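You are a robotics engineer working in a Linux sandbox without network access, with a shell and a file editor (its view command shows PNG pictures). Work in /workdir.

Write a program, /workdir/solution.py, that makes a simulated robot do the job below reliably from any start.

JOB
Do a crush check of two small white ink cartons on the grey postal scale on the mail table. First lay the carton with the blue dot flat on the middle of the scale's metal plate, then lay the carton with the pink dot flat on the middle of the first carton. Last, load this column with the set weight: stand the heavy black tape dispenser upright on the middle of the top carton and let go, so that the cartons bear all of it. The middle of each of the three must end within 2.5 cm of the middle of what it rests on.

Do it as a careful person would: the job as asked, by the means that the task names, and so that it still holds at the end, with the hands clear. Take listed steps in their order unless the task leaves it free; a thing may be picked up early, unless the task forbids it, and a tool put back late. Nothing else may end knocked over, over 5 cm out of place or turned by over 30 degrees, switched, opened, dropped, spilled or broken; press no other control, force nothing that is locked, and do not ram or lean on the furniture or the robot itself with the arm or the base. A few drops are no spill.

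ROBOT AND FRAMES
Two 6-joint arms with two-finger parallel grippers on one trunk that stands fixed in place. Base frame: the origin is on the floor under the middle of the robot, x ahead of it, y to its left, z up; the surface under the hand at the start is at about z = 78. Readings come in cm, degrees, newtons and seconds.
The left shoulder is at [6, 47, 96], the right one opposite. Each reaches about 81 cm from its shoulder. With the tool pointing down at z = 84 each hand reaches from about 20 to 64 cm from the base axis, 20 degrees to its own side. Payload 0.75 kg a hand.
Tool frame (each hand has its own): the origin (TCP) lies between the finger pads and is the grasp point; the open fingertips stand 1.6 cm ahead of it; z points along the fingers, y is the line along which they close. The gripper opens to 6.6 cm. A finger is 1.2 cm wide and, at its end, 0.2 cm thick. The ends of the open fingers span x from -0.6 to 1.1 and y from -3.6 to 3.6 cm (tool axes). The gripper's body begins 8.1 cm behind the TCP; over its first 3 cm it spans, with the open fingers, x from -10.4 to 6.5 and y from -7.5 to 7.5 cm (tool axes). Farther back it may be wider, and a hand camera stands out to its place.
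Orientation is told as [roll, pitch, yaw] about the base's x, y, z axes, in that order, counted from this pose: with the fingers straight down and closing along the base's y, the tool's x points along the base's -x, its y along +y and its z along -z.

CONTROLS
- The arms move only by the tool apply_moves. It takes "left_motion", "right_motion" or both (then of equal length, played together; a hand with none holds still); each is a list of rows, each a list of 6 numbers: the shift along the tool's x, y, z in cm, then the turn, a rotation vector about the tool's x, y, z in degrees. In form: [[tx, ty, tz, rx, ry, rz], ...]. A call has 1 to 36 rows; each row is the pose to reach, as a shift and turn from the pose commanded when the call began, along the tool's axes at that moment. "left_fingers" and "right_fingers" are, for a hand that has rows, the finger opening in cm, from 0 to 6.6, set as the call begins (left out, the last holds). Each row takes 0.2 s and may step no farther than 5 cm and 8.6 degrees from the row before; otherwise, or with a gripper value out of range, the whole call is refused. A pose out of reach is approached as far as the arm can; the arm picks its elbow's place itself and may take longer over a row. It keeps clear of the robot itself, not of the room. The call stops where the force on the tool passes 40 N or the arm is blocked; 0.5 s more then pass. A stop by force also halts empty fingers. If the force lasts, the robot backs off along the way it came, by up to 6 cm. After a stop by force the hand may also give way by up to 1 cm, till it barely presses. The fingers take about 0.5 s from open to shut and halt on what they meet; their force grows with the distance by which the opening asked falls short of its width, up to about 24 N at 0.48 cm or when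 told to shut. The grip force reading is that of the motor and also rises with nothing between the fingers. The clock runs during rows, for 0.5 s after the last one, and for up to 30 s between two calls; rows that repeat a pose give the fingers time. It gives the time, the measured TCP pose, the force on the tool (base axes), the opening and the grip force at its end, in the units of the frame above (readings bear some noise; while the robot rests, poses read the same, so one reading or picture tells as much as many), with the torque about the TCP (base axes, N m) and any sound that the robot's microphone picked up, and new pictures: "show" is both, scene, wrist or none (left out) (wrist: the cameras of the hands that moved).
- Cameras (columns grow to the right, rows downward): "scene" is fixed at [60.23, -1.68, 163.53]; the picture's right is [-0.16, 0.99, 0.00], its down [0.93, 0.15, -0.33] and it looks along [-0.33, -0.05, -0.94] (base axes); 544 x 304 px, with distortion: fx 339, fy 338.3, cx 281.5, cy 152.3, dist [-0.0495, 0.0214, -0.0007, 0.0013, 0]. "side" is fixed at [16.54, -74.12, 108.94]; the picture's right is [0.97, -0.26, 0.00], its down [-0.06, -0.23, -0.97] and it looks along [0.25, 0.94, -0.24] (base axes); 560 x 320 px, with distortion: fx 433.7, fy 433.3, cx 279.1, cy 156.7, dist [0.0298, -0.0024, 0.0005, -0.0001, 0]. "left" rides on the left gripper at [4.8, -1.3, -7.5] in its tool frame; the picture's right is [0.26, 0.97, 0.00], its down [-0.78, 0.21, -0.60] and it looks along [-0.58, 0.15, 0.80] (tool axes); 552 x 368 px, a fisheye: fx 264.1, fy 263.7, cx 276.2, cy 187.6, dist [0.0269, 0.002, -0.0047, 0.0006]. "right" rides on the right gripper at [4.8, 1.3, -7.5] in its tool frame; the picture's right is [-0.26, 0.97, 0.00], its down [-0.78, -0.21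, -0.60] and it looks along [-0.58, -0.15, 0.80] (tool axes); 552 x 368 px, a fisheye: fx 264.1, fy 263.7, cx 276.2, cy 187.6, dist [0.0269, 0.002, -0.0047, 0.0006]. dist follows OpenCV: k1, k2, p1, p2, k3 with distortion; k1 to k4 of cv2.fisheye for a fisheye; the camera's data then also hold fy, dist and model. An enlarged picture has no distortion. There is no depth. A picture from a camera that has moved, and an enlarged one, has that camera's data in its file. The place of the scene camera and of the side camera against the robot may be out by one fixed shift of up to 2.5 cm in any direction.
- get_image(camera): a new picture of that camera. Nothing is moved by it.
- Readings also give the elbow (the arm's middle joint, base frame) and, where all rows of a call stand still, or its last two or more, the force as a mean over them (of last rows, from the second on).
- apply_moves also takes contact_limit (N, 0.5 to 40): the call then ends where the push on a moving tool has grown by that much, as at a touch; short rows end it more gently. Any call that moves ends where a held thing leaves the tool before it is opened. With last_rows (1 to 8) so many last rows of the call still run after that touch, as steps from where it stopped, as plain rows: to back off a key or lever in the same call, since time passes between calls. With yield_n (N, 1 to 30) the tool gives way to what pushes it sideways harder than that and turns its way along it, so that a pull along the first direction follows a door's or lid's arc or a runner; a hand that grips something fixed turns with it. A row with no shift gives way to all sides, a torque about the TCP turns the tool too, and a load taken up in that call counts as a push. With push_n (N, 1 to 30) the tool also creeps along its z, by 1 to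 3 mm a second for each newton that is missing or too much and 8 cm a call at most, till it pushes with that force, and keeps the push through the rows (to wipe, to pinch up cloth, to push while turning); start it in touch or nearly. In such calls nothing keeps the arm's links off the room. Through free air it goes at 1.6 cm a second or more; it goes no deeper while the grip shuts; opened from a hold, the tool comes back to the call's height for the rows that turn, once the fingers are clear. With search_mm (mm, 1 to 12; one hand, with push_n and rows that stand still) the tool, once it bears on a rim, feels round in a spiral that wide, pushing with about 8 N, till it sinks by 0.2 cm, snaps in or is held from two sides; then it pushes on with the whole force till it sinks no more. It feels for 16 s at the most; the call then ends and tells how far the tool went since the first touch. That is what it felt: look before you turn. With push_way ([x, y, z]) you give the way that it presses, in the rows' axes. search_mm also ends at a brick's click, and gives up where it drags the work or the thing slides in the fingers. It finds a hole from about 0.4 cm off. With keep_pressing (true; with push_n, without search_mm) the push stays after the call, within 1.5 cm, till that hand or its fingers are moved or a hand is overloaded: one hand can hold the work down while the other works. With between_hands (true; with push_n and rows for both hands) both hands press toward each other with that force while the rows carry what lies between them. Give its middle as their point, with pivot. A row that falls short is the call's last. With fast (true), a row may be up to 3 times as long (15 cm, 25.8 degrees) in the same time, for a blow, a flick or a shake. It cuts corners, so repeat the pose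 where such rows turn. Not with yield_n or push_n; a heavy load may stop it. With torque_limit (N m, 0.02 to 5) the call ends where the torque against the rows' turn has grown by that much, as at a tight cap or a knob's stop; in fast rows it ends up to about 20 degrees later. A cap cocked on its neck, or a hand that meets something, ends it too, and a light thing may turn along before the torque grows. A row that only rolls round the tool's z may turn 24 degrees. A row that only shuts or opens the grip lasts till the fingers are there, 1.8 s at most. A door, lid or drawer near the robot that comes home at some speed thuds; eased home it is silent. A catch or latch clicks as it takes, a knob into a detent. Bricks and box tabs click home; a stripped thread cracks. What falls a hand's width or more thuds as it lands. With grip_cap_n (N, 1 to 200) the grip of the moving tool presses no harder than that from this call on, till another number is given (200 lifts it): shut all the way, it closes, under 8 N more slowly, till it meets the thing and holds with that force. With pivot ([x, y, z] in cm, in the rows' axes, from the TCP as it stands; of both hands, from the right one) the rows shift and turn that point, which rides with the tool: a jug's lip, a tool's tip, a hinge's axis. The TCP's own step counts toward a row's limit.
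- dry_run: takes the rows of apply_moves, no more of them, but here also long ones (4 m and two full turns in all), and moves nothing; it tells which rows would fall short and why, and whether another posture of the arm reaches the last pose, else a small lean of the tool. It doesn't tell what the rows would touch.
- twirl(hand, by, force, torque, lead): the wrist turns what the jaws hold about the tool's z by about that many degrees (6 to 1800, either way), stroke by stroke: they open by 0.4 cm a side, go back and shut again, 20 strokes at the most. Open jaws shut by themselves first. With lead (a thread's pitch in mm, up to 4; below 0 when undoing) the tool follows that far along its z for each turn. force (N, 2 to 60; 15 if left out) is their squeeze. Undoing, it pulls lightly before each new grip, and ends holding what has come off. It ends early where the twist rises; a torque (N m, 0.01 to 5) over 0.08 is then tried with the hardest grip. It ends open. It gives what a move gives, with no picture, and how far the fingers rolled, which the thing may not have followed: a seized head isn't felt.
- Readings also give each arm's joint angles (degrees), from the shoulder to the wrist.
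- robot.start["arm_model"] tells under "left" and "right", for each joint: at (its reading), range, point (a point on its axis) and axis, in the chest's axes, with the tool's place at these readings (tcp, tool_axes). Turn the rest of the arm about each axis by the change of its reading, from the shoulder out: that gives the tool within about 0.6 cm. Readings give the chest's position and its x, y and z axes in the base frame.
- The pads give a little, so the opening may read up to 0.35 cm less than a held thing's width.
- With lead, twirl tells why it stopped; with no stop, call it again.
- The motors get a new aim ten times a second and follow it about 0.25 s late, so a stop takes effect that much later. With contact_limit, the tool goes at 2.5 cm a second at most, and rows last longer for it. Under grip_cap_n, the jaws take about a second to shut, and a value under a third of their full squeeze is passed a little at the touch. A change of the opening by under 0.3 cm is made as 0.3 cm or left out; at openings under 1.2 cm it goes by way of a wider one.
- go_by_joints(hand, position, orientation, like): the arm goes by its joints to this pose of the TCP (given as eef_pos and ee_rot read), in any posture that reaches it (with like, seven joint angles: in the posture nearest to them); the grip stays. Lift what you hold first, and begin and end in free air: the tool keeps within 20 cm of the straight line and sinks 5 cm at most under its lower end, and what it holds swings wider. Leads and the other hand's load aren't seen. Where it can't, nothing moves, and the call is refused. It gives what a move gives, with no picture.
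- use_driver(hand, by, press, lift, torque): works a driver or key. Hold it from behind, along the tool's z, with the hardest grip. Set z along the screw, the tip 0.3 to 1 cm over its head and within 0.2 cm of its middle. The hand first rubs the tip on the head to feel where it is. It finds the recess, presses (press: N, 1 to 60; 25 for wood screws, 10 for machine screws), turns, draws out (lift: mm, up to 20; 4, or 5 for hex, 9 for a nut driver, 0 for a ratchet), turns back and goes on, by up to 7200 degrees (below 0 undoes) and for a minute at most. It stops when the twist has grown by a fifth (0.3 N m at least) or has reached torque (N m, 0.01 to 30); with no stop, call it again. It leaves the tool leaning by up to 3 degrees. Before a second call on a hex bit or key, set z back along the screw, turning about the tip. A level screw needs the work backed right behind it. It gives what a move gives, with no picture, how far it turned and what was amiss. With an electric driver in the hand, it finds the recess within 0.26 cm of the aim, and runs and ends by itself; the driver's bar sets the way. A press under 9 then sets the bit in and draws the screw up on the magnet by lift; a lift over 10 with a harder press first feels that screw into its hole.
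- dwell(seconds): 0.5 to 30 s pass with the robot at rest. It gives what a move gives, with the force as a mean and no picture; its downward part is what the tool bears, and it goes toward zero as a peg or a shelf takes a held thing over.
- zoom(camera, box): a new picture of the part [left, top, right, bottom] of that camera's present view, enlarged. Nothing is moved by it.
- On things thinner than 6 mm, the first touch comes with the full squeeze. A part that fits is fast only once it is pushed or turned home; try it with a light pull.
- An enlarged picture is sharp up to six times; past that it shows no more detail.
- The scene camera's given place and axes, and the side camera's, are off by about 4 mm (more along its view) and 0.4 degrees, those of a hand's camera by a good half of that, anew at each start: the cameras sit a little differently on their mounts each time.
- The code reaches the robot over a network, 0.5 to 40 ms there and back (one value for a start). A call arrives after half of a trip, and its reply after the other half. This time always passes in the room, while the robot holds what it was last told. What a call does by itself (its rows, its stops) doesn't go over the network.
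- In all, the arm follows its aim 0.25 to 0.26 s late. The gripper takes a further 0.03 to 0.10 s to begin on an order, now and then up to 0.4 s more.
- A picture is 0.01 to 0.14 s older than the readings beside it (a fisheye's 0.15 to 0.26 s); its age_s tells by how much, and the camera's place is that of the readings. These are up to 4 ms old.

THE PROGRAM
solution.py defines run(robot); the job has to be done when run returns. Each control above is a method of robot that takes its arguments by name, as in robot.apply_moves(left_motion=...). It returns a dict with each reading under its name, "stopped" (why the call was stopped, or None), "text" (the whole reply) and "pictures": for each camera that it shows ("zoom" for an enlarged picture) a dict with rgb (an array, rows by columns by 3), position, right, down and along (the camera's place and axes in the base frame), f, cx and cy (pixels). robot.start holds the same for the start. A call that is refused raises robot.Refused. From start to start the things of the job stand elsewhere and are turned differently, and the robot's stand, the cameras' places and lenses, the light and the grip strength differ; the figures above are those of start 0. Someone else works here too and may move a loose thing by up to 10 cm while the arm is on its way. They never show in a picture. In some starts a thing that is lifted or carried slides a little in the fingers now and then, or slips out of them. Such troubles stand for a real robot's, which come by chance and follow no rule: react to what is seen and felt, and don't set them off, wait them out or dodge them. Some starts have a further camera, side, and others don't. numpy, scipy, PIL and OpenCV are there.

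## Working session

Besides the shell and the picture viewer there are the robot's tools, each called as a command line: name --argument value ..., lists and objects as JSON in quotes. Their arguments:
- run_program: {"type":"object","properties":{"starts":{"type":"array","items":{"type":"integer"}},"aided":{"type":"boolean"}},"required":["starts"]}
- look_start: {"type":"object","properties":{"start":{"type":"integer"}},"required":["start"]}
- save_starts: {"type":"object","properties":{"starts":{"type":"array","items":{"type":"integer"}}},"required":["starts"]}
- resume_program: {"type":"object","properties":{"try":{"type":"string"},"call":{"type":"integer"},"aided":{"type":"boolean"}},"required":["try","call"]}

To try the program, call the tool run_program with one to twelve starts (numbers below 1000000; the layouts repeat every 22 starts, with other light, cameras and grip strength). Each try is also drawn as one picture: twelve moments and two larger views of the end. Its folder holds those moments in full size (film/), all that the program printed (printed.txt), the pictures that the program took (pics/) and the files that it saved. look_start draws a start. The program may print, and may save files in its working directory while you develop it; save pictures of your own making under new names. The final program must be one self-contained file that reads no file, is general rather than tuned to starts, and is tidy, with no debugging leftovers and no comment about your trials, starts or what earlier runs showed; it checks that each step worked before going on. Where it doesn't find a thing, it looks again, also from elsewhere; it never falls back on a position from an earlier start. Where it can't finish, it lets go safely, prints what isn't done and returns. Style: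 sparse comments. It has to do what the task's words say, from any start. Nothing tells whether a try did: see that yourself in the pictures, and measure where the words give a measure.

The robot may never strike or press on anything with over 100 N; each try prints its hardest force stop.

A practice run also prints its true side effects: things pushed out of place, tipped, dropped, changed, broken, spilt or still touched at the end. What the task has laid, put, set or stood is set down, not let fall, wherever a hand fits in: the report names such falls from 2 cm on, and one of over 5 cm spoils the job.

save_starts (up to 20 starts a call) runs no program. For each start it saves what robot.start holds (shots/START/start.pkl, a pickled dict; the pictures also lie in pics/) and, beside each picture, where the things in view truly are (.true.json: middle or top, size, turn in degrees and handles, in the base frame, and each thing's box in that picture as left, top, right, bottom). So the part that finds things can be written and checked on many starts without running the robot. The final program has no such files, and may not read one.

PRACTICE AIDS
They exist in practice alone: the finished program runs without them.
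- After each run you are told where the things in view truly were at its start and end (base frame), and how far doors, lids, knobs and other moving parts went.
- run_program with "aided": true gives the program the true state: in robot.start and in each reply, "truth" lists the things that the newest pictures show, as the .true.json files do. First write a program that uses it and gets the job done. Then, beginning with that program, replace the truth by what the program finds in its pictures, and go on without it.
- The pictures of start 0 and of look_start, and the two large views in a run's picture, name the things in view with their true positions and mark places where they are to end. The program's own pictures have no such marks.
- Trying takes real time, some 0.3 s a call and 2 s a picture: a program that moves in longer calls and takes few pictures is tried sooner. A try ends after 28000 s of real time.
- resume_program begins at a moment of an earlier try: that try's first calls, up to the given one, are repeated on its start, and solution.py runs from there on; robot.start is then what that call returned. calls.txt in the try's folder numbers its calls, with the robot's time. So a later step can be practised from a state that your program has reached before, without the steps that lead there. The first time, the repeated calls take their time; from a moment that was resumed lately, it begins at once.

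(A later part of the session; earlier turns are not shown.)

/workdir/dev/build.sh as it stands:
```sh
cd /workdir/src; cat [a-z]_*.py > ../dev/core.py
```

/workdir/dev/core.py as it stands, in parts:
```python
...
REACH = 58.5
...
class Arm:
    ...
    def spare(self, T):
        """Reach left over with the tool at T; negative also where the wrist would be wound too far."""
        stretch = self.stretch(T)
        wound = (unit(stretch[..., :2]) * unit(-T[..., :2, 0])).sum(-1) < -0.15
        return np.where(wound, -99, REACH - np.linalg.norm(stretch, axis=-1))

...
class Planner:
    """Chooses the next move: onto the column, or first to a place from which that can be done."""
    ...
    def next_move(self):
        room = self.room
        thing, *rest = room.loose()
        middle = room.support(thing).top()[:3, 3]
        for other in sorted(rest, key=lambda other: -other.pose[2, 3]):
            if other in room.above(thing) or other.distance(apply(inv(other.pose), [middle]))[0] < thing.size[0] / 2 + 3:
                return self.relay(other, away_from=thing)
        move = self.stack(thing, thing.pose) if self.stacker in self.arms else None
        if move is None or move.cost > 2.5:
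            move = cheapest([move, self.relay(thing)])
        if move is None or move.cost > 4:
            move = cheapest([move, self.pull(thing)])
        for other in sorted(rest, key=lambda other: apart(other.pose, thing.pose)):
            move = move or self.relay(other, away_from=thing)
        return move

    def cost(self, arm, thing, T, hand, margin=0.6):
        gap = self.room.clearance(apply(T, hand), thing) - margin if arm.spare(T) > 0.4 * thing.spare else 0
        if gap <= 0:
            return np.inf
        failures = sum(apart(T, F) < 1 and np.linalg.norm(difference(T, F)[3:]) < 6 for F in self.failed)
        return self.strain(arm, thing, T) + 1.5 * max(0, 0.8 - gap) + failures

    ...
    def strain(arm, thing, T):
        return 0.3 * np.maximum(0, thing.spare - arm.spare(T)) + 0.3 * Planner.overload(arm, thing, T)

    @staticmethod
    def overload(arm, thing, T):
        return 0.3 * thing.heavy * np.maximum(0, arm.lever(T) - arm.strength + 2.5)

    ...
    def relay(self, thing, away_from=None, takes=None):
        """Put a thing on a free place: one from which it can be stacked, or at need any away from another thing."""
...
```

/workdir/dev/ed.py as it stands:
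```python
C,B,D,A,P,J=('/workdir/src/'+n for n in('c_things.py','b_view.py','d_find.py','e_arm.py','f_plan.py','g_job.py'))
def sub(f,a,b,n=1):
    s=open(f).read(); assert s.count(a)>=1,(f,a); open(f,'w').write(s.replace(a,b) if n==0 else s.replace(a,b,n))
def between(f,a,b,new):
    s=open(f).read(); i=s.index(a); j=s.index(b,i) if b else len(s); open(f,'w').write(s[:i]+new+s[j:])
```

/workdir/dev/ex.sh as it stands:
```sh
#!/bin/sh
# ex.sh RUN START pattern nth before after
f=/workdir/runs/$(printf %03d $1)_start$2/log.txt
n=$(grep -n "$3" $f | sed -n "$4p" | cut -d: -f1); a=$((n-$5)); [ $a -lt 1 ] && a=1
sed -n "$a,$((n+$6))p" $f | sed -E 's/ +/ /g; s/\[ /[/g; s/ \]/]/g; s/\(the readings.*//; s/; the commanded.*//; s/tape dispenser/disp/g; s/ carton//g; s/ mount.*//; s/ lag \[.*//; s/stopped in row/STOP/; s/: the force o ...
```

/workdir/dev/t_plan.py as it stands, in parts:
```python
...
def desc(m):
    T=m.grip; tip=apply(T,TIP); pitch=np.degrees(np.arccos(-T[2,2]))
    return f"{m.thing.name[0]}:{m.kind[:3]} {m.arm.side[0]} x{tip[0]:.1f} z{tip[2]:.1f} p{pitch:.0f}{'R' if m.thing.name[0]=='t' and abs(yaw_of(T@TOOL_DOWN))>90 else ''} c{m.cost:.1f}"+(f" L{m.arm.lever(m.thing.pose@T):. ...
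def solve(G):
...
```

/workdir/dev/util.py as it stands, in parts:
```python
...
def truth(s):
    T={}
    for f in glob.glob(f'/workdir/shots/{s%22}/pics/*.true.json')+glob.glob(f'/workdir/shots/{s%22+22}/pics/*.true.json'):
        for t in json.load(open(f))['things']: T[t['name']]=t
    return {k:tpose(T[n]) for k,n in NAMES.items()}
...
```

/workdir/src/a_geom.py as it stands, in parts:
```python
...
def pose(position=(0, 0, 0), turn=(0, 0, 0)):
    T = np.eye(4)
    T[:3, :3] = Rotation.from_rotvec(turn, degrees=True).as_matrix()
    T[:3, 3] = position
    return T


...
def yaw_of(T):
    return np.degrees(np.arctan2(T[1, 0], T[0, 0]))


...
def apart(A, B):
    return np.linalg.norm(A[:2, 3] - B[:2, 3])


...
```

```bash
cd /workdir/dev; cat > e1.py <<'E'
from ed import *
sub(P,'if arm.spare(T) > 0.4 * thing.spare else 0','if arm.spare(T) > 0 else 0')
sub(P,'''        return 0.3 * np.maximum(0, thing.spare - arm.spare(T)) + 0.3 * Planner.overload(arm, thing, T)
''','''        short = np.maximum(0, thing.spare - arm.spare(T))
        return 0.3 * short + 2.5 * np.maximum(0, short - 0.55 * thing.spare) + 0.3 * Planner.overload(arm, thing, T)
''')
sub(P,'''            move = move or self.relay(other, away_from=thing)
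''','''            if move is None and apart(other.pose, thing.pose) < 20:
                move = self.relay(other, away_from=thing)
''')
sub('/workdir/dev/t_plan.py',"""if m.thing.heavy else '')+""","""if m.thing.heavy else f" d{REACH-m.arm.spare(m.thing.pose@T):.1f}")+""")
E
python3 e1.py; sh build.sh; export OMP_NUM_THREADS=1 OPENBLAS_NUM_THREADS=1; python3 t_plan.py | sed 's/ z0.[67]//g; s/x0.0 //g; s/| t:.*//'; python3 -c "
from util import *
for s in (14,21,12,9,7): print(s,{k:(T[:2,3].round(1).tolist(),round(yaw_of(T))) for k,T in truth(s).items()})"
```

```text
0 b:rel r p10 c4.1 d45.6 ->(34,-16,105) | b:sta l x1.0 p35 c1.1 d56.3 | p:sta l p20 c0.0 d56.0 
1 b:rel r p20 c1.5 d45.5 ->(36,-7,-30) | b:sta l p20 c0.0 d55.7 | p:sta l x-2.0 p28 c1.0 d55.8 
2 b:sta l p35 c1.0 d57.1 | p:pul r x-2.7 z2.4 p45 c8.3 d56.3 ->(54,-1,0) | p:rel r x-2.0 p35 c3.0 d57.1 ->(42,-1,0) | p:sta l p20 c0.0 d55.9 
3 b:sta l p20 c0.0 d54.9 | p:pul l x5.5 z2.4 p45 c4.1 d57.4 ->(49,-1,0) | p:sta l p35 c1.1 d57.1 
4 b:sta l p20 c0.0 d50.7 | p:sta l x-1.0 p35 c1.2 d56.7 
5 b:sta l x-2.0 p20 c0.5 d54.8 | p:rel r x-1.0 p28 c3.2 d57.2 ->(36,-6,-15) | p:sta l p20 c0.0 d56.1 
6 b:rel r x-2.0 p20 c2.8 d43.2 ->(34,-10,-30) | b:sta l p28 c0.2 d56.0 | p:sta l x-2.0 z1.0 p20 c2.9 d57.6 
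7 b:sta l x-2.0 p28 c1.9 d54.8 | p:sta l p35 c1.1 d57.1 
8 b:rel r p20 c1.5 d50.7 ->(36,-6,-15) | b:sta l p20 c0.0 d56.1 | p:rel r x-1.0 p20 c3.2 d49.6 ->(36,-6,-15) | p:sta l p20 c0.0 d56.1 
9 b:sta l x-2.0 z1.0 p28 c2.3 d55.4 | p:rel r p28 c2.2 d53.9 ->(42,0,0) | p:sta l p20 c0.0 d54.6 
10 b:sta l p28 c0.3 d56.2 | p:pul l x5.5 z2.4 p45 c3.7 d56.7 ->(48,-1,0) | p:sta l x-1.0 p28 c0.9 d57.2 
11 b:rel r p20 c1.4 d38.6 ->(36,-4,0) | b:sta l p20 c0.0 d55.8 | p:pul l x5.5 z2.4 p45 c3.1 d54.5 ->(44,1,0) | p:sta l x-1.0 p20 c1.0 d55.3 
12 b:sta l p20 c0.0 d52.9 | p:sta l x-2.0 z1.0 p35 c2.8 d52.8 
13 b:sta l p20 c0.0 d48.7 | p:pul l x5.5 z2.4 p45 c3.9 d56.7 ->(54,4,0) | p:sta l p28 c0.6 d57.1 
14 b:sta l x-2.0 z1.0 p28 c2.7 d57.3 | p:pul r x-2.7 z2.4 p45 c10.6 d57.6 ->(57,-2,0) | p:rel r x-2.0 p35 c5.2 d58.1 ->(42,-1,0) | p:sta l p20 c0.0 d55.9 
15 b:rel r x-1.0 p28 c2.0 d35.4 ->(36,-6,-15) | b:sta l p20 c0.0 d56.1 | p:rel r p20 c1.6 d53.2 ->(36,-6,-15) | p:sta l p20 c0.0 d56.1 
16 b:rel r p20 c1.5 d40.1 ->(36,-6,-15) | b:sta l p20 c0.0 d56.1 | p:rel r x-1.0 p28 c2.3 d48.8 ->(36,-6,-15) | p:sta l p20 c0.0 d56.1 
17 b:rel r p20 c1.5 d49.1 ->(36,-6,-15) | b:sta l p20 c0.0 d56.1 | p:rel r x-2.0 p28 c2.6 d50.2 ->(36,-6,-15) | p:sta l p20 c0.0 d56.1 
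18 b:sta l p20 c0.0 d55.1 | p:rel r x-1.0 p28 c2.1 d51.8 ->(42,-1,0) | p:sta l p20 c0.0 d55.9 
19 b:rel r p20 c1.5 d39.4 ->(36,-6,-15) | b:sta l p20 c0.0 d56.1 | p:rel r p28 c2.2 d57.0 ->(36,-6,-15) | p:sta l p20 c0.0 d56.1 
20 b:sta l p28 c0.8 d57.4 | p:rel r p20 c2.4 d55.0 ->(36,-6,-15) | p:sta l p20 c0.0 d56.1 
21 b:sta l p20 c0.0 d53.4 | p:pul l x5.5 z2.4 p45 c5.1 d57.5 ->(50,-1,0) | p:sta l p35 c1.5 d57.0 
14 {'blue': ([42.3, -4.8], 0), 'pink': ([58.9, 1.4], 0), 'disp': ([43.3, -13.5], 0), 'scale': ([51.0, 17.0], 0)}
21 {'blue': ([32.3, -2.7], 0), 'pink': ([55.2, 2.7], 0), 'disp': ([43.9, -10.3], 0), 'scale': ([51.0, 17.0], 0)}
12 {'blue': ([32.9, -1.9], 0), 'pink': ([46.4, 1.2], 0), 'disp': ([44.4, -12.9], 0), 'scale': ([51.0, 17.0], 0)}
9 {'blue': ([45.2, -1.1], 0), 'pink': ([56.4, -11.6], 0), 'disp': ([36.4, -9.9], 0), 'scale': ([51.0, 17.0], 0)}
7 {'blue': ([34.2, -5.3], 0), 'pink': ([47.7, -1.8], 0), 'disp': ([40.2, -12.6], 0), 'scale': ([51.0, 17.0], 0)}
```

run_program --starts '[5,6,7,14,21,9,12,13]' --aided true

```text
start 5: the program ran to its end; ended at 312 s after 135 calls; force stops 0; side effects: none; picture: runs/025_start5/film.png
truly, at the start (base frame, cm): cyan ink box middle [36.8, -3.2, 79.2], turned 90.0 degrees; postal scale pan top [51.0, 12.0, 82.4], turned -90.0 degrees; magenta ink box middle [55.4, -4.9, 79.2], turned 90.0 degrees; tape dispenser middle [43.2, -19.1, 81.6], turned -180.0 degrees; postal scale tare button middle [38.8, 17.2, 81.3], slid to -0.0 (shut 0.0, open 0.2); postal scale power button middle [38.8, 19.8, 81.3], slid to -0.0 (shut 0.0, open 0.2); postal scale unit switch middle [38.8, 5.0, 81.5], turned to -7.0 degrees (shut -7.0, open 7.0); scale pan middle [51.0, 12.0, 82.1], slid to 0.05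 (shut -0.1, open 0.7); postal scale middle [48.0, 12.0, 79.5], turned -90.0 degrees; disc duplicator copy button middle [64.7, -19.0, 95.5], slid to -0.0 (shut 0.0, open 0.2); disc duplicator check button middle [64.7, -22.3, 95.5], slid to -0.0 (shut 0.0, open 0.2); disc duplicator power switch middle [69.0, -22.0, 98.5], turned to -7.0 degrees (shut -7.0, open 7.0); blunt pencil middle [52.0, -35.2, 78.4], turned -93.0 degrees; blunt pencil middle [55.0, -35.2, 78.4], turned -84.0 degrees; duplicator master tray middle [70.7, -16.0, 87.3], slid to 0.0 (shut 0.0, open 14.5); mail table far left drawer middle [48.3, -7.3, 65.6], slid to 0.0 (shut 0.0, open 35.2)
truly, at the end (base frame, cm): cyan ink box middle [36.6, -10.2, 79.2], turned 88.0 degrees; postal scale pan top [51.0, 12.0, 82.4], turned -90.0 degrees; magenta ink box middle [34.1, -5.6, 81.0], turned 67.0 degrees; tape dispenser middle [43.2, -19.1, 81.6], turned -180.0 degrees; coaster with transfer middle [40.0, -61.0, 78.2], turned -85.0 degrees; postal scale power button middle [38.8, 19.8, 81.3], slid to -0.0 (shut 0.0, open 0.2); postal scale tare button middle [38.8, 17.2, 81.3], slid to -0.0 (shut 0.0, open 0.2); blunt pencil middle [52.0, -35.2, 78.4], turned -93.0 degrees; coaster heat press power switch middle [55.5, -54.0, 80.1], turned to -7.0 degrees (shut -7.0, open 7.0); coaster with transfer middle [40.0, -72.0, 78.2], turned -80.0 degrees; blunt pencil middle [55.0, -35.2, 78.4], turned -84.0 degrees
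truly, parts that move: postal scale tare button slides from 0 (shut) to 2 (open) mm: -0 at the start, -0 to -0 on the way, -0 at the end; postal scale power button slides from 0 (shut) to 2 (open) mm: -0 at the start, -0 to -0 on the way, -0 at the end; postal scale unit switch turns from -7 (shut) to 7 (open) degrees: -7 at the start, -7 to -7 on the way, -7 at the end; scale pan slides from -1 (shut) to 7 (open) mm: 0.5 at the start, 0.5 to 0.5 on the way, 0.5 at the end; disc duplicator copy button slides from 0 (shut) to 2 (open) mm: -0 at the start, -0 to -0 on the way, -0 at the end; disc duplicator check button slides from 0 (shut) to 2 (open) mm: -0 at the start, -0 to -0 on the way, -0 at the end; disc duplicator power switch turns from -7 (shut) to 7 (open) degrees: -7 at the start, -7 to -7 on the way, -7 at the end; duplicator master tray slides from 0 (shut) to 145 (open) mm: 0 at the start, 0 to 0 on the way, 0 at the end
stack: blue carton, left hand
the blue carton has shifted
relay: pink carton, right hand
the pink carton is not where it was
the pink carton is not where it was
the pink carton is not where it was
the pink carton is not where it was
the pink carton is not where it was
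the pink carton is not where it was
the pink carton is not where it was
the pink carton is not where it was
the pink carton is not where it was
the pink carton is not where it was
the pink carton is not where it was
the pink carton is not where it was
the pink carton is not where it was
the pink carton is not where it was
not done: the blue carton is not in place, the pink carton is not in place, the tape dispenser is not in place

start 6: the program ran to its end; ended at 316 s after 177 calls; force stops 0; side effects: none; picture: runs/025_start6/film.png
truly, at the start (base frame, cm): cyan ink box middle [38.0, -10.5, 79.2], turned 90.0 degrees; postal scale pan top [51.0, 12.0, 82.4], turned -90.0 degrees; magenta ink box middle [43.0, -3.2, 79.2], turned 90.0 degrees; tape dispenser middle [36.4, -21.7, 81.6], turned -180.0 degrees; postal scale unit switch middle [38.8, 5.0, 81.5], turned to -7.0 degrees (shut -7.0, open 7.0); postal scale tare button middle [38.8, 17.2, 81.3], slid to -0.0 (shut 0.0, open 0.2); postal scale power button middle [38.8, 19.8, 81.3], slid to -0.0 (shut 0.0, open 0.2); disc duplicator check button middle [64.7, -22.3, 95.5], slid to -0.0 (shut 0.0, open 0.2); disc duplicator copy button middle [64.7, -19.0, 95.5], slid to -0.0 (shut 0.0, open 0.2); blunt pencil middle [52.0, -35.2, 78.4], turned -93.0 degrees; blunt pencil middle [55.0, -35.2, 78.4], turned -84.0 degrees; disc duplicator power switch middle [69.0, -22.0, 98.5], turned to -7.0 degrees (shut -7.0, open 7.0); scale pan middle [51.0, 12.0, 82.1], slid to 0.05 (shut -0.1, open 0.7); postal scale middle [48.0, 12.0, 79.5], turned -90.0 degrees; duplicator master tray middle [70.7, -16.0, 87.3], slid to 0.0 (shut 0.0, open 14.5); coaster heat press power switch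 middle [55.5, -54.0, 80.1], turned to -7.0 degrees (shut -7.0, open 7.0)
truly, at the end (base frame, cm): cyan ink box middle [51.8, 12.8, 83.4], turned 57.0 degrees; postal scale pan top [51.0, 12.0, 82.2], turned -90.0 degrees; magenta ink box middle [51.3, 12.5, 85.8], turned 57.0 degrees; tape dispenser middle [50.9, 12.0, 90.6], turned 147.0 degrees; coaster with transfer middle [40.0, -61.0, 78.2], turned -85.0 degrees; postal scale power button middle [38.8, 19.8, 81.3], slid to -0.0 (shut 0.0, open 0.2); postal scale tare button middle [38.8, 17.2, 81.3], slid to -0.0 (shut 0.0, open 0.2); blunt pencil middle [52.0, -35.2, 78.4], turned -93.0 degrees; coaster heat press power switch middle [55.5, -54.0, 80.1], turned to -7.0 degrees (shut -7.0, open 7.0); coaster with transfer middle [40.0, -72.0, 78.2], turned -80.0 degrees; blunt pencil middle [55.0, -35.2, 78.4], turned -84.0 degrees
truly, parts that move: postal scale unit switch turns from -7 (shut) to 7 (open) degrees: -7 at the start, -7 to -7 on the way, -7 at the end; postal scale tare button slides from 0 (shut) to 2 (open) mm: -0 at the start, -0 to -0 on the way, -0 at the end; postal scale power button slides from 0 (shut) to 2 (open) mm: -0 at the start, -0 to -0 on the way, -0 at the end; disc duplicator check button slides from 0 (shut) to 2 (open) mm: -0 at the start, -0 to -0 on the way, -0 at the end; disc duplicator copy button slides from 0 (shut) to 2 (open) mm: -0 at the start, -0 to -0 on the way, -0 at the end; disc duplicator power switch turns from -7 (shut) to 7 (open) degrees: -7 at the start, -7 to -7 on the way, -7 at the end; scale pan slides from -1 (shut) to 7 (open) mm: 0.5 at the start, 0.5 to 2.9 on the way, 2.2 at the end; duplicator master tray slides from 0 (shut) to 145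 (open) mm: 0 at the start, 0 to 0 on the way, 0 at the end
relay: blue carton, right hand
the blue carton has shifted
pull: blue carton, right hand
relay: blue carton, right hand
stack: blue carton, left hand
the fingers are held up at the blue carton
stack: blue carton, left hand
stack: pink carton, left hand
relay: tape dispenser, right hand
stack: tape dispenser, left hand
the tape dispenser has shifted
stack: tape dispenser, left hand
done

start 7: the program ran to its end; ended at 214 s after 119 calls; force stops 0; side effects: none; picture: runs/025_start7/film.png
truly, at the start (base frame, cm): cyan ink box middle [34.2, -5.3, 79.2], turned 90.0 degrees; postal scale pan top [51.0, 17.0, 82.4], turned -90.0 degrees; magenta ink box middle [47.7, -1.8, 79.2], turned 90.0 degrees; tape dispenser middle [40.2, -12.6, 81.6], turned -180.0 degrees; postal scale unit switch middle [38.8, 10.0, 81.5], turned to -7.0 degrees (shut -7.0, open 7.0); postal scale tare button middle [38.8, 22.2, 81.3], slid to -0.0 (shut 0.0, open 0.2); postal scale power button middle [38.8, 24.8, 81.3], slid to -0.0 (shut 0.0, open 0.2); blunt pencil middle [52.0, -30.2, 78.4], turned -93.0 degrees; disc duplicator check button middle [64.7, -17.3, 95.5], slid to -0.0 (shut 0.0, open 0.2); scale pan middle [51.0, 17.0, 82.1], slid to 0.05 (shut -0.1, open 0.7); disc duplicator copy button middle [64.7, -14.0, 95.5], slid to -0.0 (shut 0.0, open 0.2); postal scale middle [48.0, 17.0, 79.5], turned -90.0 degrees; blunt pencil middle [55.0, -30.2, 78.4], turned -84.0 degrees; disc duplicator power switch middle [69.0, -17.0, 98.5], turned to -7.0 degrees (shut -7.0, open 7.0); duplicator master tray middle [70.7, -11.0, 87.3], slid to 0.0 (shut 0.0, open 14.5); mail table far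 left drawer middle [48.3, -2.3, 65.6], slid to 0.0 (shut 0.0, open 35.2)
truly, at the end (base frame, cm): cyan ink box middle [51.3, 16.9, 83.4], turned 54.0 degrees; postal scale pan top [51.0, 17.0, 82.2], turned -90.0 degrees; magenta ink box middle [51.2, 17.0, 85.8], turned 56.0 degrees; tape dispenser middle [51.2, 17.0, 90.6], turned 145.0 degrees; coaster with transfer middle [40.0, -56.0, 78.2], turned -85.0 degrees; postal scale power button middle [38.8, 24.8, 81.3], slid to -0.0 (shut 0.0, open 0.2); postal scale tare button middle [38.8, 22.2, 81.3], slid to -0.0 (shut 0.0, open 0.2); coaster with transfer middle [40.0, -67.0, 78.2], turned -80.0 degrees; coaster heat press power switch middle [55.5, -49.0, 80.1], turned to -7.0 degrees (shut -7.0, open 7.0); blunt pencil middle [52.0, -30.2, 78.4], turned -93.0 degrees; blunt pencil middle [55.0, -30.2, 78.4], turned -84.0 degrees; postal scale middle [48.0, 17.0, 79.5], turned -90.0 degrees; postal scale unit switch middle [38.8, 10.0, 81.5], turned to -7.0 degrees (shut -7.0, open 7.0); scale pan middle [51.0, 17.0, 81.9], slid to 0.23 (shut -0.1, open 0.7)
truly, parts that move: postal scale unit switch turns from -7 (shut) to 7 (open) degrees: -7 at the start, -7 to -7 on the way, -7 at the end; postal scale tare button slides from 0 (shut) to 2 (open) mm: -0 at the start, -0 to -0 on the way, -0 at the end; postal scale power button slides from 0 (shut) to 2 (open) mm: -0 at the start, -0 to -0 on the way, -0 at the end; disc duplicator check button slides from 0 (shut) to 2 (open) mm: -0 at the start, -0 to -0 on the way, -0 at the end; scale pan slides from -1 (shut) to 7 (open) mm: 0.5 at the start, 0.5 to 3.4 on the way, 2.3 at the end; disc duplicator copy button slides from 0 (shut) to 2 (open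) mm: -0 at the start, -0 to -0 on the way, -0 at the end; disc duplicator power switch turns from -7 (shut) to 7 (open) degrees: -7 at the start, -7 to -7 on the way, -7 at the end; duplicator master tray slides from 0 (shut) to 145 (open) mm: 0 at the start, 0 to 0 on the way, 0 at the end
stack: blue carton, left hand
stack: pink carton, left hand
relay: tape dispenser, right hand
stack: tape dispenser, left hand
done

start 14: the program ran to its end; ended at 349 s after 190 calls; force stops 0; side effects: none; picture: runs/025_start14/film.png
truly, at the start (base frame, cm): cyan ink box middle [42.3, -4.8, 79.2], turned 90.0 degrees; postal scale pan top [51.0, 17.0, 82.4], turned -90.0 degrees; magenta ink box middle [58.9, 1.4, 79.2], turned 90.0 degrees; tape dispenser middle [43.3, -13.5, 81.6], turned -180.0 degrees; postal scale unit switch middle [38.8, 10.0, 81.5], turned to -7.0 degrees (shut -7.0, open 7.0); postal scale tare button middle [38.8, 22.2, 81.3], slid to -0.0 (shut 0.0, open 0.2); postal scale power button middle [38.8, 24.8, 81.3], slid to -0.0 (shut 0.0, open 0.2); scale pan middle [51.0, 17.0, 82.1], slid to 0.05 (shut -0.1, open 0.7); postal scale middle [48.0, 17.0, 79.5], turned -90.0 degrees; disc duplicator copy button middle [64.7, -14.0, 95.5], slid to -0.0 (shut 0.0, open 0.2); disc duplicator check button middle [64.7, -17.3, 95.5], slid to -0.0 (shut 0.0, open 0.2); blunt pencil middle [52.0, -30.2, 78.4], turned -93.0 degrees; disc duplicator power switch middle [69.0, -17.0, 98.5], turned to -7.0 degrees (shut -7.0, open 7.0); blunt pencil middle [55.0, -30.2, 78.4], turned -84.0 degrees; label printer print button middle [71.6, 18.0, 86.8], slid to -0.0 (shut 0.0, open 0.2); duplicator master tray middle [70.7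, -11.0, 87.3], slid to 0.0 (shut 0.0, open 14.5)
truly, at the end (base frame, cm): cyan ink box middle [51.6, 17.1, 83.4], turned 58.0 degrees; postal scale pan top [51.0, 17.0, 82.2], turned -90.0 degrees; magenta ink box middle [51.5, 17.1, 85.8], turned 57.0 degrees; tape dispenser middle [51.8, 17.2, 90.6], turned 144.0 degrees; coaster with transfer middle [40.0, -56.0, 78.2], turned -85.0 degrees; postal scale power button middle [38.8, 24.8, 81.3], slid to -0.0 (shut 0.0, open 0.2); postal scale tare button middle [38.8, 22.2, 81.3], slid to -0.0 (shut 0.0, open 0.2); coaster with transfer middle [40.0, -67.0, 78.2], turned -80.0 degrees; coaster heat press power switch middle [55.5, -49.0, 80.1], turned to -7.0 degrees (shut -7.0, open 7.0); blunt pencil middle [52.0, -30.2, 78.4], turned -93.0 degrees; blunt pencil middle [55.0, -30.2, 78.4], turned -84.0 degrees; postal scale unit switch middle [38.8, 10.0, 81.5], turned to -7.0 degrees (shut -7.0, open 7.0); postal scale middle [48.0, 17.0, 79.5], turned -90.0 degrees; scale pan middle [51.0, 17.0, 81.9], slid to 0.22 (shut -0.1, open 0.7)
truly, parts that move: postal scale unit switch turns from -7 (shut) to 7 (open) degrees: -7 at the start, -7 to -7 on the way, -7 at the end; postal scale tare button slides from 0 (shut) to 2 (open) mm: -0 at the start, -0 to -0 on the way, -0 at the end; postal scale power button slides from 0 (shut) to 2 (open) mm: -0 at the start, -0 to -0 on the way, -0 at the end; scale pan slides from -1 (shut) to 7 (open) mm: 0.5 at the start, 0.5 to 2.3 on the way, 2.2 at the end; disc duplicator copy button slides from 0 (shut) to 2 (open) mm: -0 at the start, -0 to -0 on the way, -0 at the end; disc duplicator check button slides from 0 (shut) to 2 (open) mm: -0 at the start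, -0 to -0 on the way, -0 at the end; disc duplicator power switch turns from -7 (shut) to 7 (open) degrees: -7 at the start, -7 to -7 on the way, -7 at the end; label printer print button slides from 0 (shut) to 2 (open) mm: -0 at the start, -0 to -0 on the way, -0 at the end
pull: blue carton, left hand
the blue carton has shifted
relay: blue carton, right hand
stack: blue carton, left hand
pull: pink carton, right hand
relay: pink carton, right hand
stack: pink carton, left hand
relay: tape dispenser, right hand
stack: tape dispenser, left hand
done

start 21: the program ran to its end; ended at 222 s after 133 calls; force stops 0; side effects: none; picture: runs/025_start21/film.png
truly, at the start (base frame, cm): cyan ink box middle [32.3, -2.7, 79.2], turned 90.0 degrees; postal scale pan top [51.0, 17.0, 82.4], turned -90.0 degrees; magenta ink box middle [55.2, 2.7, 79.2], turned 90.0 degrees; tape dispenser middle [43.9, -10.3, 81.6], turned -180.0 degrees; postal scale tare button middle [38.8, 22.2, 81.3], slid to -0.0 (shut 0.0, open 0.2); postal scale unit switch middle [38.8, 10.0, 81.5], turned to -7.0 degrees (shut -7.0, open 7.0); postal scale power button middle [38.8, 24.8, 81.3], slid to -0.0 (shut 0.0, open 0.2); scale pan middle [51.0, 17.0, 82.1], slid to 0.05 (shut -0.1, open 0.7); postal scale middle [48.0, 17.0, 79.5], turned -90.0 degrees; disc duplicator copy button middle [64.7, -14.0, 95.5], slid to -0.0 (shut 0.0, open 0.2); disc duplicator check button middle [64.7, -17.3, 95.5], slid to -0.0 (shut 0.0, open 0.2); blunt pencil middle [52.0, -30.2, 78.4], turned -93.0 degrees; disc duplicator power switch middle [69.0, -17.0, 98.5], turned to -7.0 degrees (shut -7.0, open 7.0); blunt pencil middle [55.0, -30.2, 78.4], turned -84.0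 degrees
truly, at the end (base frame, cm): cyan ink box middle [51.1, 16.8, 83.4], turned 55.0 degrees; postal scale pan top [51.0, 17.0, 82.2], turned -90.0 degrees; magenta ink box middle [51.3, 17.3, 85.8], turned 55.0 degrees; tape dispenser middle [51.2, 17.3, 90.6], turned 144.0 degrees; coaster with transfer middle [40.0, -56.0, 78.2], turned -85.0 degrees; postal scale power button middle [38.8, 24.8, 81.3], slid to -0.0 (shut 0.0, open 0.2); postal scale tare button middle [38.8, 22.2, 81.3], slid to -0.0 (shut 0.0, open 0.2); coaster with transfer middle [40.0, -67.0, 78.2], turned -80.0 degrees; coaster heat press power switch middle [55.5, -49.0, 80.1], turned to -7.0 degrees (shut -7.0, open 7.0); blunt pencil middle [52.0, -30.2, 78.4], turned -93.0 degrees; blunt pencil middle [55.0, -30.2, 78.4], turned -84.0 degrees; postal scale middle [48.0, 17.0, 79.5], turned -90.0 degrees; postal scale unit switch middle [38.8, 10.0, 81.5], turned to -7.0 degrees (shut -7.0, open 7.0); scale pan middle [51.0, 17.0, 81.9], slid to 0.23 (shut -0.1, open 0.7)
truly, parts that move: postal scale tare button slides from 0 (shut) to 2 (open) mm: -0 at the start, -0 to -0 on the way, -0 at the end; postal scale unit switch turns from -7 (shut) to 7 (open) degrees: -7 at the start, -7 to -7 on the way, -7 at the end; postal scale power button slides from 0 (shut) to 2 (open) mm: -0 at the start, -0 to -0 on the way, -0 at the end; scale pan slides from -1 (shut) to 7 (open) mm: 0.5 at the start, 0.5 to 3.3 on the way, 2.3 at the end; disc duplicator copy button slides from 0 (shut) to 2 (open) mm: -0 at the start, -0 to -0 on the way, -0 at the end; disc duplicator check button slides from 0 (shut) to 2 (open) mm: -0 at the start, -0 to -0 on the way, -0 at the end; disc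 duplicator power switch turns from -7 (shut) to 7 (open) degrees: -7 at the start, -7 to -7 on the way, -7 at the end; coaster heat press power switch turns from -7 (shut) to 7 (open) degrees: -7 at the start, -7 to -7 on the way, -7 at the end
stack: blue carton, left hand
pull: pink carton, left hand
stack: pink carton, left hand
relay: tape dispenser, right hand
stack: tape dispenser, left hand
done

start 9: the program ran to its end; ended at 296 s after 162 calls; force stops 0; side effects: none; picture: runs/025_start9/film.png
truly, at the start (base frame, cm): cyan ink box middle [45.2, -1.1, 79.2], turned 90.0 degrees; postal scale pan top [51.0, 17.0, 82.4], turned -90.0 degrees; magenta ink box middle [56.4, -11.6, 79.2], turned 90.0 degrees; tape dispenser middle [36.4, -9.9, 81.6], turned -180.0 degrees; postal scale unit switch middle [38.8, 10.0, 81.5], turned to -7.0 degrees (shut -7.0, open 7.0); postal scale tare button middle [38.8, 22.2, 81.3], slid to -0.0 (shut 0.0, open 0.2); postal scale power button middle [38.8, 24.8, 81.3], slid to -0.0 (shut 0.0, open 0.2); scale pan middle [51.0, 17.0, 82.1], slid to 0.05 (shut -0.1, open 0.7); postal scale middle [48.0, 17.0, 79.5], turned -90.0 degrees; disc duplicator copy button middle [64.7, -14.0, 95.5], slid to -0.0 (shut 0.0, open 0.2); disc duplicator check button middle [64.7, -17.3, 95.5], slid to -0.0 (shut 0.0, open 0.2); label printer print button middle [71.6, 18.0, 86.8], slid to -0.0 (shut 0.0, open 0.2); blunt pencil middle [52.0, -30.2, 78.4], turned -93.0 degrees; mail table far left drawer middle [48.3, -2.3, 65.6], slid to 0.0 (shut 0.0, open 35.2); disc duplicator power switch middle [69.0, -17.0, 98.5], turned to -7.0 degrees (shut -7.0, open 7.0); label printer power switch middle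 [71.6, 25.8, 87.0], turned to -7.0 degrees (shut -7.0, open 7.0)
truly, at the end (base frame, cm): cyan ink box middle [50.8, 16.7, 83.4], turned 57.0 degrees; postal scale pan top [51.0, 17.0, 82.2], turned -90.0 degrees; magenta ink box middle [50.8, 16.8, 85.8], turned 57.0 degrees; tape dispenser middle [50.6, 16.7, 90.6], turned 145.0 degrees; coaster with transfer middle [40.0, -56.0, 78.2], turned -85.0 degrees; postal scale power button middle [38.8, 24.8, 81.3], slid to -0.0 (shut 0.0, open 0.2); postal scale tare button middle [38.8, 22.2, 81.3], slid to -0.0 (shut 0.0, open 0.2); coaster with transfer middle [40.0, -67.0, 78.2], turned -80.0 degrees; coaster heat press power switch middle [55.5, -49.0, 80.1], turned to -7.0 degrees (shut -7.0, open 7.0); blunt pencil middle [52.0, -30.2, 78.4], turned -93.0 degrees; blunt pencil middle [55.0, -30.2, 78.4], turned -84.0 degrees; postal scale middle [48.0, 17.0, 79.5], turned -90.0 degrees; postal scale unit switch middle [38.8, 10.0, 81.5], turned to -7.0 degrees (shut -7.0, open 7.0); scale pan middle [51.0, 17.0, 81.9], slid to 0.23 (shut -0.1, open 0.7)
truly, parts that move: postal scale unit switch turns from -7 (shut) to 7 (open) degrees: -7 at the start, -7 to -7 on the way, -7 at the end; postal scale tare button slides from 0 (shut) to 2 (open) mm: -0 at the start, -0 to -0 on the way, -0 at the end; postal scale power button slides from 0 (shut) to 2 (open) mm: -0 at the start, -0 to -0 on the way, -0 at the end; scale pan slides from -1 (shut) to 7 (open) mm: 0.5 at the start, 0.5 to 2.9 on the way, 2.3 at the end; disc duplicator copy button slides from 0 (shut) to 2 (open) mm: -0 at the start, -0 to -0 on the way, -0 at the end; disc duplicator check button slides from 0 (shut) to 2 (open) mm: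 -0 at the start, -0 to -0 on the way, -0 at the end; label printer print button slides from 0 (shut) to 2 (open) mm: -0 at the start, -0 to -0 on the way, -0 at the end; mail table far left drawer slides from 0 (shut) to 352 (open) mm: 0 at the start, 0 to 0 on the way, 0 at the end
stack: blue carton, left hand
relay: pink carton, right hand
stack: pink carton, left hand
relay: tape dispenser, right hand
stack: tape dispenser, left hand
the left arm was stopped
stack: tape dispenser, left hand
done

start 12: the program ran to its end; ended at 224 s after 125 calls; force stops 0; side effects: none; picture: runs/025_start12/film.png
truly, at the start (base frame, cm): cyan ink box middle [32.9, -1.9, 79.2], turned 90.0 degrees; postal scale pan top [51.0, 17.0, 82.4], turned -90.0 degrees; magenta ink box middle [46.4, 1.2, 79.2], turned 90.0 degrees; tape dispenser middle [44.4, -12.9, 81.6], turned -180.0 degrees; postal scale unit switch middle [38.8, 10.0, 81.5], turned to -7.0 degrees (shut -7.0, open 7.0); postal scale tare button middle [38.8, 22.2, 81.3], slid to -0.0 (shut 0.0, open 0.2); postal scale power button middle [38.8, 24.8, 81.3], slid to -0.0 (shut 0.0, open 0.2); scale pan middle [51.0, 17.0, 82.1], slid to 0.05 (shut -0.1, open 0.7); postal scale middle [48.0, 17.0, 79.5], turned -90.0 degrees; disc duplicator check button middle [64.7, -17.3, 95.5], slid to -0.0 (shut 0.0, open 0.2); disc duplicator copy button middle [64.7, -14.0, 95.5], slid to -0.0 (shut 0.0, open 0.2); blunt pencil middle [52.0, -30.2, 78.4], turned -93.0 degrees; blunt pencil middle [55.0, -30.2, 78.4], turned -84.0 degrees; disc duplicator power switch middle [69.0, -17.0, 98.5], turned to -7.0 degrees (shut -7.0, open 7.0); duplicator master tray middle [70.7, -11.0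, 87.3], slid to 0.0 (shut 0.0, open 14.5); duplicator copy tray middle [70.7, -11.0, 80.5], slid to 0.0 (shut 0.0, open 14.5)
truly, at the end (base frame, cm): cyan ink box middle [51.3, 16.4, 83.4], turned 53.0 degrees; postal scale pan top [51.0, 17.0, 82.2], turned -90.0 degrees; magenta ink box middle [51.0, 16.2, 85.8], turned 54.0 degrees; tape dispenser middle [50.9, 16.3, 90.6], turned 143.0 degrees; coaster with transfer middle [40.0, -56.0, 78.2], turned -85.0 degrees; postal scale power button middle [38.8, 24.8, 81.3], slid to -0.0 (shut 0.0, open 0.2); postal scale tare button middle [38.8, 22.2, 81.3], slid to -0.0 (shut 0.0, open 0.2); coaster with transfer middle [40.0, -67.0, 78.2], turned -80.0 degrees; coaster heat press power switch middle [55.5, -49.0, 80.1], turned to -7.0 degrees (shut -7.0, open 7.0); blunt pencil middle [52.0, -30.2, 78.4], turned -93.0 degrees; blunt pencil middle [55.0, -30.2, 78.4], turned -84.0 degrees; postal scale middle [48.0, 17.0, 79.5], turned -90.0 degrees; postal scale unit switch middle [38.8, 10.0, 81.5], turned to -7.0 degrees (shut -7.0, open 7.0); scale pan middle [51.0, 17.0, 81.9], slid to 0.23 (shut -0.1, open 0.7)
truly, parts that move: postal scale unit switch turns from -7 (shut) to 7 (open) degrees: -7 at the start, -7 to -7 on the way, -7 at the end; postal scale tare button slides from 0 (shut) to 2 (open) mm: -0 at the start, -0 to -0 on the way, -0 at the end; postal scale power button slides from 0 (shut) to 2 (open) mm: -0 at the start, -0 to -0 on the way, -0 at the end; scale pan slides from -1 (shut) to 7 (open) mm: 0.5 at the start, 0.5 to 3.5 on the way, 2.3 at the end; disc duplicator check button slides from 0 (shut) to 2 (open) mm: -0 at the start, -0 to -0 on the way, -0 at the end; disc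 duplicator copy button slides from 0 (shut) to 2 (open) mm: -0 at the start, -0 to -0 on the way, -0 at the end; disc duplicator power switch turns from -7 (shut) to 7 (open) degrees: -7 at the start, -7 to -7 on the way, -7 at the end; duplicator master tray slides from 0 (shut) to 145 (open) mm: 0 at the start, 0 to 0 on the way, 0 at the end
stack: blue carton, left hand
stack: pink carton, left hand
relay: tape dispenser, right hand
the tape dispenser has shifted
relay: tape dispenser, right hand
stack: tape dispenser, left hand
done

start 13: the program ran to its end; ended at 139 s after 83 calls; force stops 16, the hardest at 40 N; side effects: none; picture: runs/025_start13/film.png
truly, at the start (base frame, cm): cyan ink box middle [37.9, 5.2, 79.2], turned 90.0 degrees; postal scale pan top [51.0, 22.0, 82.4], turned -90.0 degrees; magenta ink box middle [56.5, 6.0, 79.2], turned 90.0 degrees; tape dispenser middle [46.5, -6.7, 81.6], turned -180.0 degrees; postal scale unit switch middle [38.8, 15.0, 81.5], turned to -7.0 degrees (shut -7.0, open 7.0); disc duplicator check button middle [64.7, -12.3, 95.5], slid to -0.0 (shut 0.0, open 0.2); disc duplicator copy button middle [64.7, -9.0, 95.5], slid to -0.0 (shut 0.0, open 0.2); blunt pencil middle [52.0, -25.2, 78.4], turned -93.0 degrees; postal scale tare button middle [38.8, 27.2, 81.3], slid to -0.0 (shut 0.0, open 0.2); blunt pencil middle [55.0, -25.2, 78.4], turned -84.0 degrees; postal scale power button middle [38.8, 29.8, 81.3], slid to -0.0 (shut 0.0, open 0.2); disc duplicator power switch middle [69.0, -12.0, 98.5], turned to -7.0 degrees (shut -7.0, open 7.0); postal scale middle [48.0, 22.0, 79.5], turned -90.0 degrees; scale pan middle [51.0, 22.0, 82.1], slid to 0.05 (shut -0.1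, open 0.7); duplicator master tray middle [70.7, -6.0, 87.3], slid to 0.0 (shut 0.0, open 14.5); mail table far left drawer middle [48.3, 2.7, 65.6], slid to 0.0 (shut 0.0, open 35.2)
truly, at the end (base frame, cm): cyan ink box middle [51.1, 22.0, 83.5], turned 61.0 degrees; postal scale pan top [51.0, 22.0, 82.3], turned -90.0 degrees; magenta ink box middle [56.5, 6.0, 79.2], turned 90.0 degrees; tape dispenser middle [33.9, 2.6, 81.6], turned 176.0 degrees; coaster with transfer middle [40.0, -51.0, 78.2], turned -85.0 degrees; postal scale power button middle [38.8, 29.8, 81.3], slid to -0.0 (shut 0.0, open 0.2); postal scale tare button middle [38.8, 27.2, 81.3], slid to -0.0 (shut 0.0, open 0.2); coaster with transfer middle [40.0, -62.0, 78.2], turned -80.0 degrees; coaster heat press power switch middle [55.5, -44.0, 80.1], turned to -7.0 degrees (shut -7.0, open 7.0); postal scale unit switch middle [38.8, 15.0, 81.5], turned to -7.0 degrees (shut -7.0, open 7.0); postal scale middle [48.0, 22.0, 79.5], turned -90.0 degrees; scale pan middle [51.0, 22.0, 82.0], slid to 0.06 (shut -0.1, open 0.7); blunt pencil middle [52.0, -25.2, 78.4], turned -93.0 degrees; blunt pencil middle [55.0, -25.2, 78.4], turned -84.0 degrees
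truly, parts that move: postal scale unit switch turns from -7 (shut) to 7 (open) degrees: -7 at the start, -7 to -7 on the way, -7 at the end; disc duplicator check button slides from 0 (shut) to 2 (open) mm: -0 at the start, -0 to -0 on the way, -0 at the end; disc duplicator copy button slides from 0 (shut) to 2 (open) mm: -0 at the start, -0 to -0 on the way, -0 at the end; postal scale tare button slides from 0 (shut) to 2 (open) mm: -0 at the start, -0 to -0 on the way, -0 at the end; postal scale power button slides from 0 (shut) to 2 (open) mm: -0 at the start, -0 to -0 on the way, -0 at the end; disc duplicator power switch turns from -7 (shut) to 7 (open) degrees: -7 at the start, -7 to -7 on the way, -7 at the end; scale pan slides from -1 (shut) to 7 (open) mm: 0.5 at the start, 0.5 to 1.7 on the way, 0.6 at the end; duplicator master tray slides from 0 (shut) to 145 (open) mm: 0 at the start, 0 to 0 on the way, 0 at the end
stack: blue carton, left hand
relay: tape dispenser, right hand
the right arm was stopped
the right arm was stopped
the right arm was stopped
the right arm was stopped
the right arm was stopped
the right arm was stopped
the right arm was stopped
the right arm was stopped
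the right arm was stopped
the right arm was stopped
the right arm was stopped
the right arm was stopped
the right arm was stopped
the right arm was stopped
the right arm was stopped
the right arm was stopped
not done: the pink carton is not in place, the tape dispenser is not in place
```

```bash
cd /workdir/dev; ./ex.sh 25 5 "relay: pink" 1 14 56 | grep -v "fit scale"
```

```text
 fit pink: (54.6,-4.7,78.3 y0 t0.2) m0.23 r0.79 s1.00 TRUE(55.4,-4.9,78.0 y0 t0)@16
 search pink z77.8: (56.5,-4.7,78.6 y-0 t1.8) m0.96 r0.97 s1.00 TRUE(55.4,-4.9,78.0 y0 t0)@16
plan relay pink right x0.0 z0.6 p35 h0 c4.2 from (56.5,-4.7,78.6 y-0 t0.0) to (35.8,-7.4,78.0 y-30 t0.0)
 #17 46.7s l 23r [25.12 45.02 104.97] F[10.7 -3.1 4.6] o6.59 d34 
 #18 52.6s r 27r [48.65 -4.71 87.31] F[2. 2.5 5.5] o6.59 d53 
 #19 get_image 'right'}
 search pink z78.0: (55.3,-4.8,77.8 y-2 t1.6) m1.00 r0.77 s1.00 TRUE(55.4,-4.9,78.0 y0 t0)@19
 error right [-1.54 -0.55 1.62] -> (55.4,-4.9,77.9 y-0 t0.0)
 fit disp: (42.8,-19.0,77.9 y1 t0.7) m1.00 r0.64 s0.47 TRUE(43.2,-19.1,78.0 y0 t0)@19
plan relay pink right x-1.0 z0.6 p28 h0 c3.6 from (55.4,-4.9,77.9 y-0 t0.0) to (33.8,-7.4,78.0 y-30 t0.0)
PRINT relay: pink, right hand
TAKE
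LINE_UP
 #20 57.1s r 12r [53.91 -5.01 82.51] F[3.7 5. 5.2] o6.59 d57 
 #21 zoom 'right'
 best pink: (55.4,-4.9,78.0 y-0 t0.4) m1.00 r0.91 t1.0 s1.00 TRUE(55.4,-4.9,78.0 y0 t0)@21
 error right [-1.61 -0.15 1.73] -> (55.4,-4.9,77.9 y-0 t0.0)
 #22 58.4s r 3r [54. -4.91 82.3] F[13.1 13.4 0.4] o6.59 d57 
 #23 59.9s r 5r [53.73 -4.92 80.49] F[5.8 6.6 4.3] o6.59 d57 
 #24 61.0s r 3r [53.96 -4.76 80.05] F[-17.6 -19.4 3.7] o6.59 d57 
 fingers 0
 #25 62.8s r 5r [54.1 -4.7 80.06] F[6.5 8.6 4.3] o5.77 d57 
LIFT
 #26 64.3s r 5r [54.23 -4.59 81.31] F[-10.2 -10.6 -3.8] o5.77 d57 
 #27 get_image 'right'}
 best pink: (55.8,-4.7,79.1 y-1 t0.4) m1.00 r0.95 t1.0 s0.84 TRUE(55.7,-4.7,79.2 y-1 t0)@27
 load True moved [-0.1 0. 0.11] [0. -0.51 0.]
SET_DOWN
 #28 67.1s r 8r [54.05 -4.8 82.42] F[-2.8 -2.2 -8.6] o5.77 d58 
 #29 68.4s r 4r [54.42 -4.62 83.55] F[5.7 5.8 -6.1] o5.77 d58 
 #30 72.2s r 16r [32.54 -6.48 84.11] F[8. 16.5 -6.8] o5.77 d158 
 #31 get_image 'right'}
 best pink: (33.7,-7.3,81.0 y-31 t4.0) m0.38 r0.57 t1.0 s0.86 TRUE(33.9,-7.2,81.4 y-29 t13)@31
 best pink: (33.8,-7.3,81.1 y-30 t12.3) m1.00 r0.86 t1.0 s0.82 TRUE(33.9,-7.2,81.4 y-29 t13)@31
 load True moved [0.39 0. 0.7] [0. 12.33 0.]
 #32 76.6s r 19r [31.86 -6.17 82.74] F[-0.9 3.2 9.5] o5.77 d158 
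 #33 78.0s r 4r [31.92 -6.13 82.64] F[-7.7 -12.5 18.3] o5.77 d158 
 #34 79.3s r 4r [32.03 -6.02 82.6] F[-8.3 -12.7 23.8] o5.77 d158 
 #35 80.6s r 4r [32.13 -6. 82.53] F[-6.5 -4.7 30.3] o5.77 d158 
 #36 81.8s r 3r [32.18 -6.05 82.53] F[-0.9 9. 28.5] o5.77 d158 
 #37 82.9s r 3r [32.24 -6.05 82.48] F[-3.1 1.2 35.4] o5.77 d158 
 touch True 1.90 miss [-1.32 0.43 -1.37]
 #38 83.8s r 2r [32.22 -6.06 82.65] F[-2.8 -8.6 1.3] o5.77 d158 
 fingers 6.6
 #39 85.8s r 5r [32.2 -6.02 82.6] F[-3.6 -8. 0.9] o6.59 d158 
 #40 88.1s r 9r [32.09 -6.15 84.75] F[1.1 -1.7 -8.1] o6.59 d158 
APPROACH
plan relay pink right x0.0 z0.6 p20 h0 c1.5 from (34.1,-7.1,78.0 y-30 t0.0) to (33.8,-7.4,78.0 y-30 t0.0)
 #41 91.6s r 7r [30.07 -4.86 88.35] F[2.9 7.6 -3.9] o6.59 d158 
 #42 get_image 'right'}
 search pink z78.0: (37.4,-19.2,79.2 y-9 t1.5) m0.60 r0.55 s0.75 TRUE(34.1,-5.6,79.8 y-23 t27)@42
 search pink z79.6: None TRUE(34.1,-5.6,79.8 y-23 t27)@42
 search pink z82.7: None TRUE(34.1,-5.6,79.8 y-23 t27)@42
PRINT the pink is not where it was
RECOVER
 #43 94.8s r 11r [30.1 -4.88 94.38] F[-0.6 -0.2 -8.] o6.59 d158 
SURVEY
 #44 98.7s r 17r [25.22 -44.99 105.1] F[10.5 3.1 4.6] o6.59 d35 
 #45 zoom 'scene'
 #46 zoom 'scene'
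 #47 zoom 'scene'
 search pink z78.0: (33.7,-5.3,78.4 y-23 t0.2) m1.00 r0.83 s1.00 TRUE(34.1,-5.6,79.8 y-23 t27)@47
 search pink z78.0: (33.8,-5.3,78.7 y-21 t0.4) m1.00 r0.83 s1.00 TRUE(34.1,-5.6,79.8 y-23 t27)@47
 search pink z78.0: (33.8,-5.2,78.7 y-22 t0.3) m0.96 r0.72 s1.00 TRUE(34.1,-5.6,79.8 y-23 t27)@47
 search pink z79.6: None TRUE(34.1,-5.6,79.8 y-23 t27)@47
 search pink z82.7: None TRUE(34.1,-5.6,79.8 y-23 t27)@47
APPROACH
```

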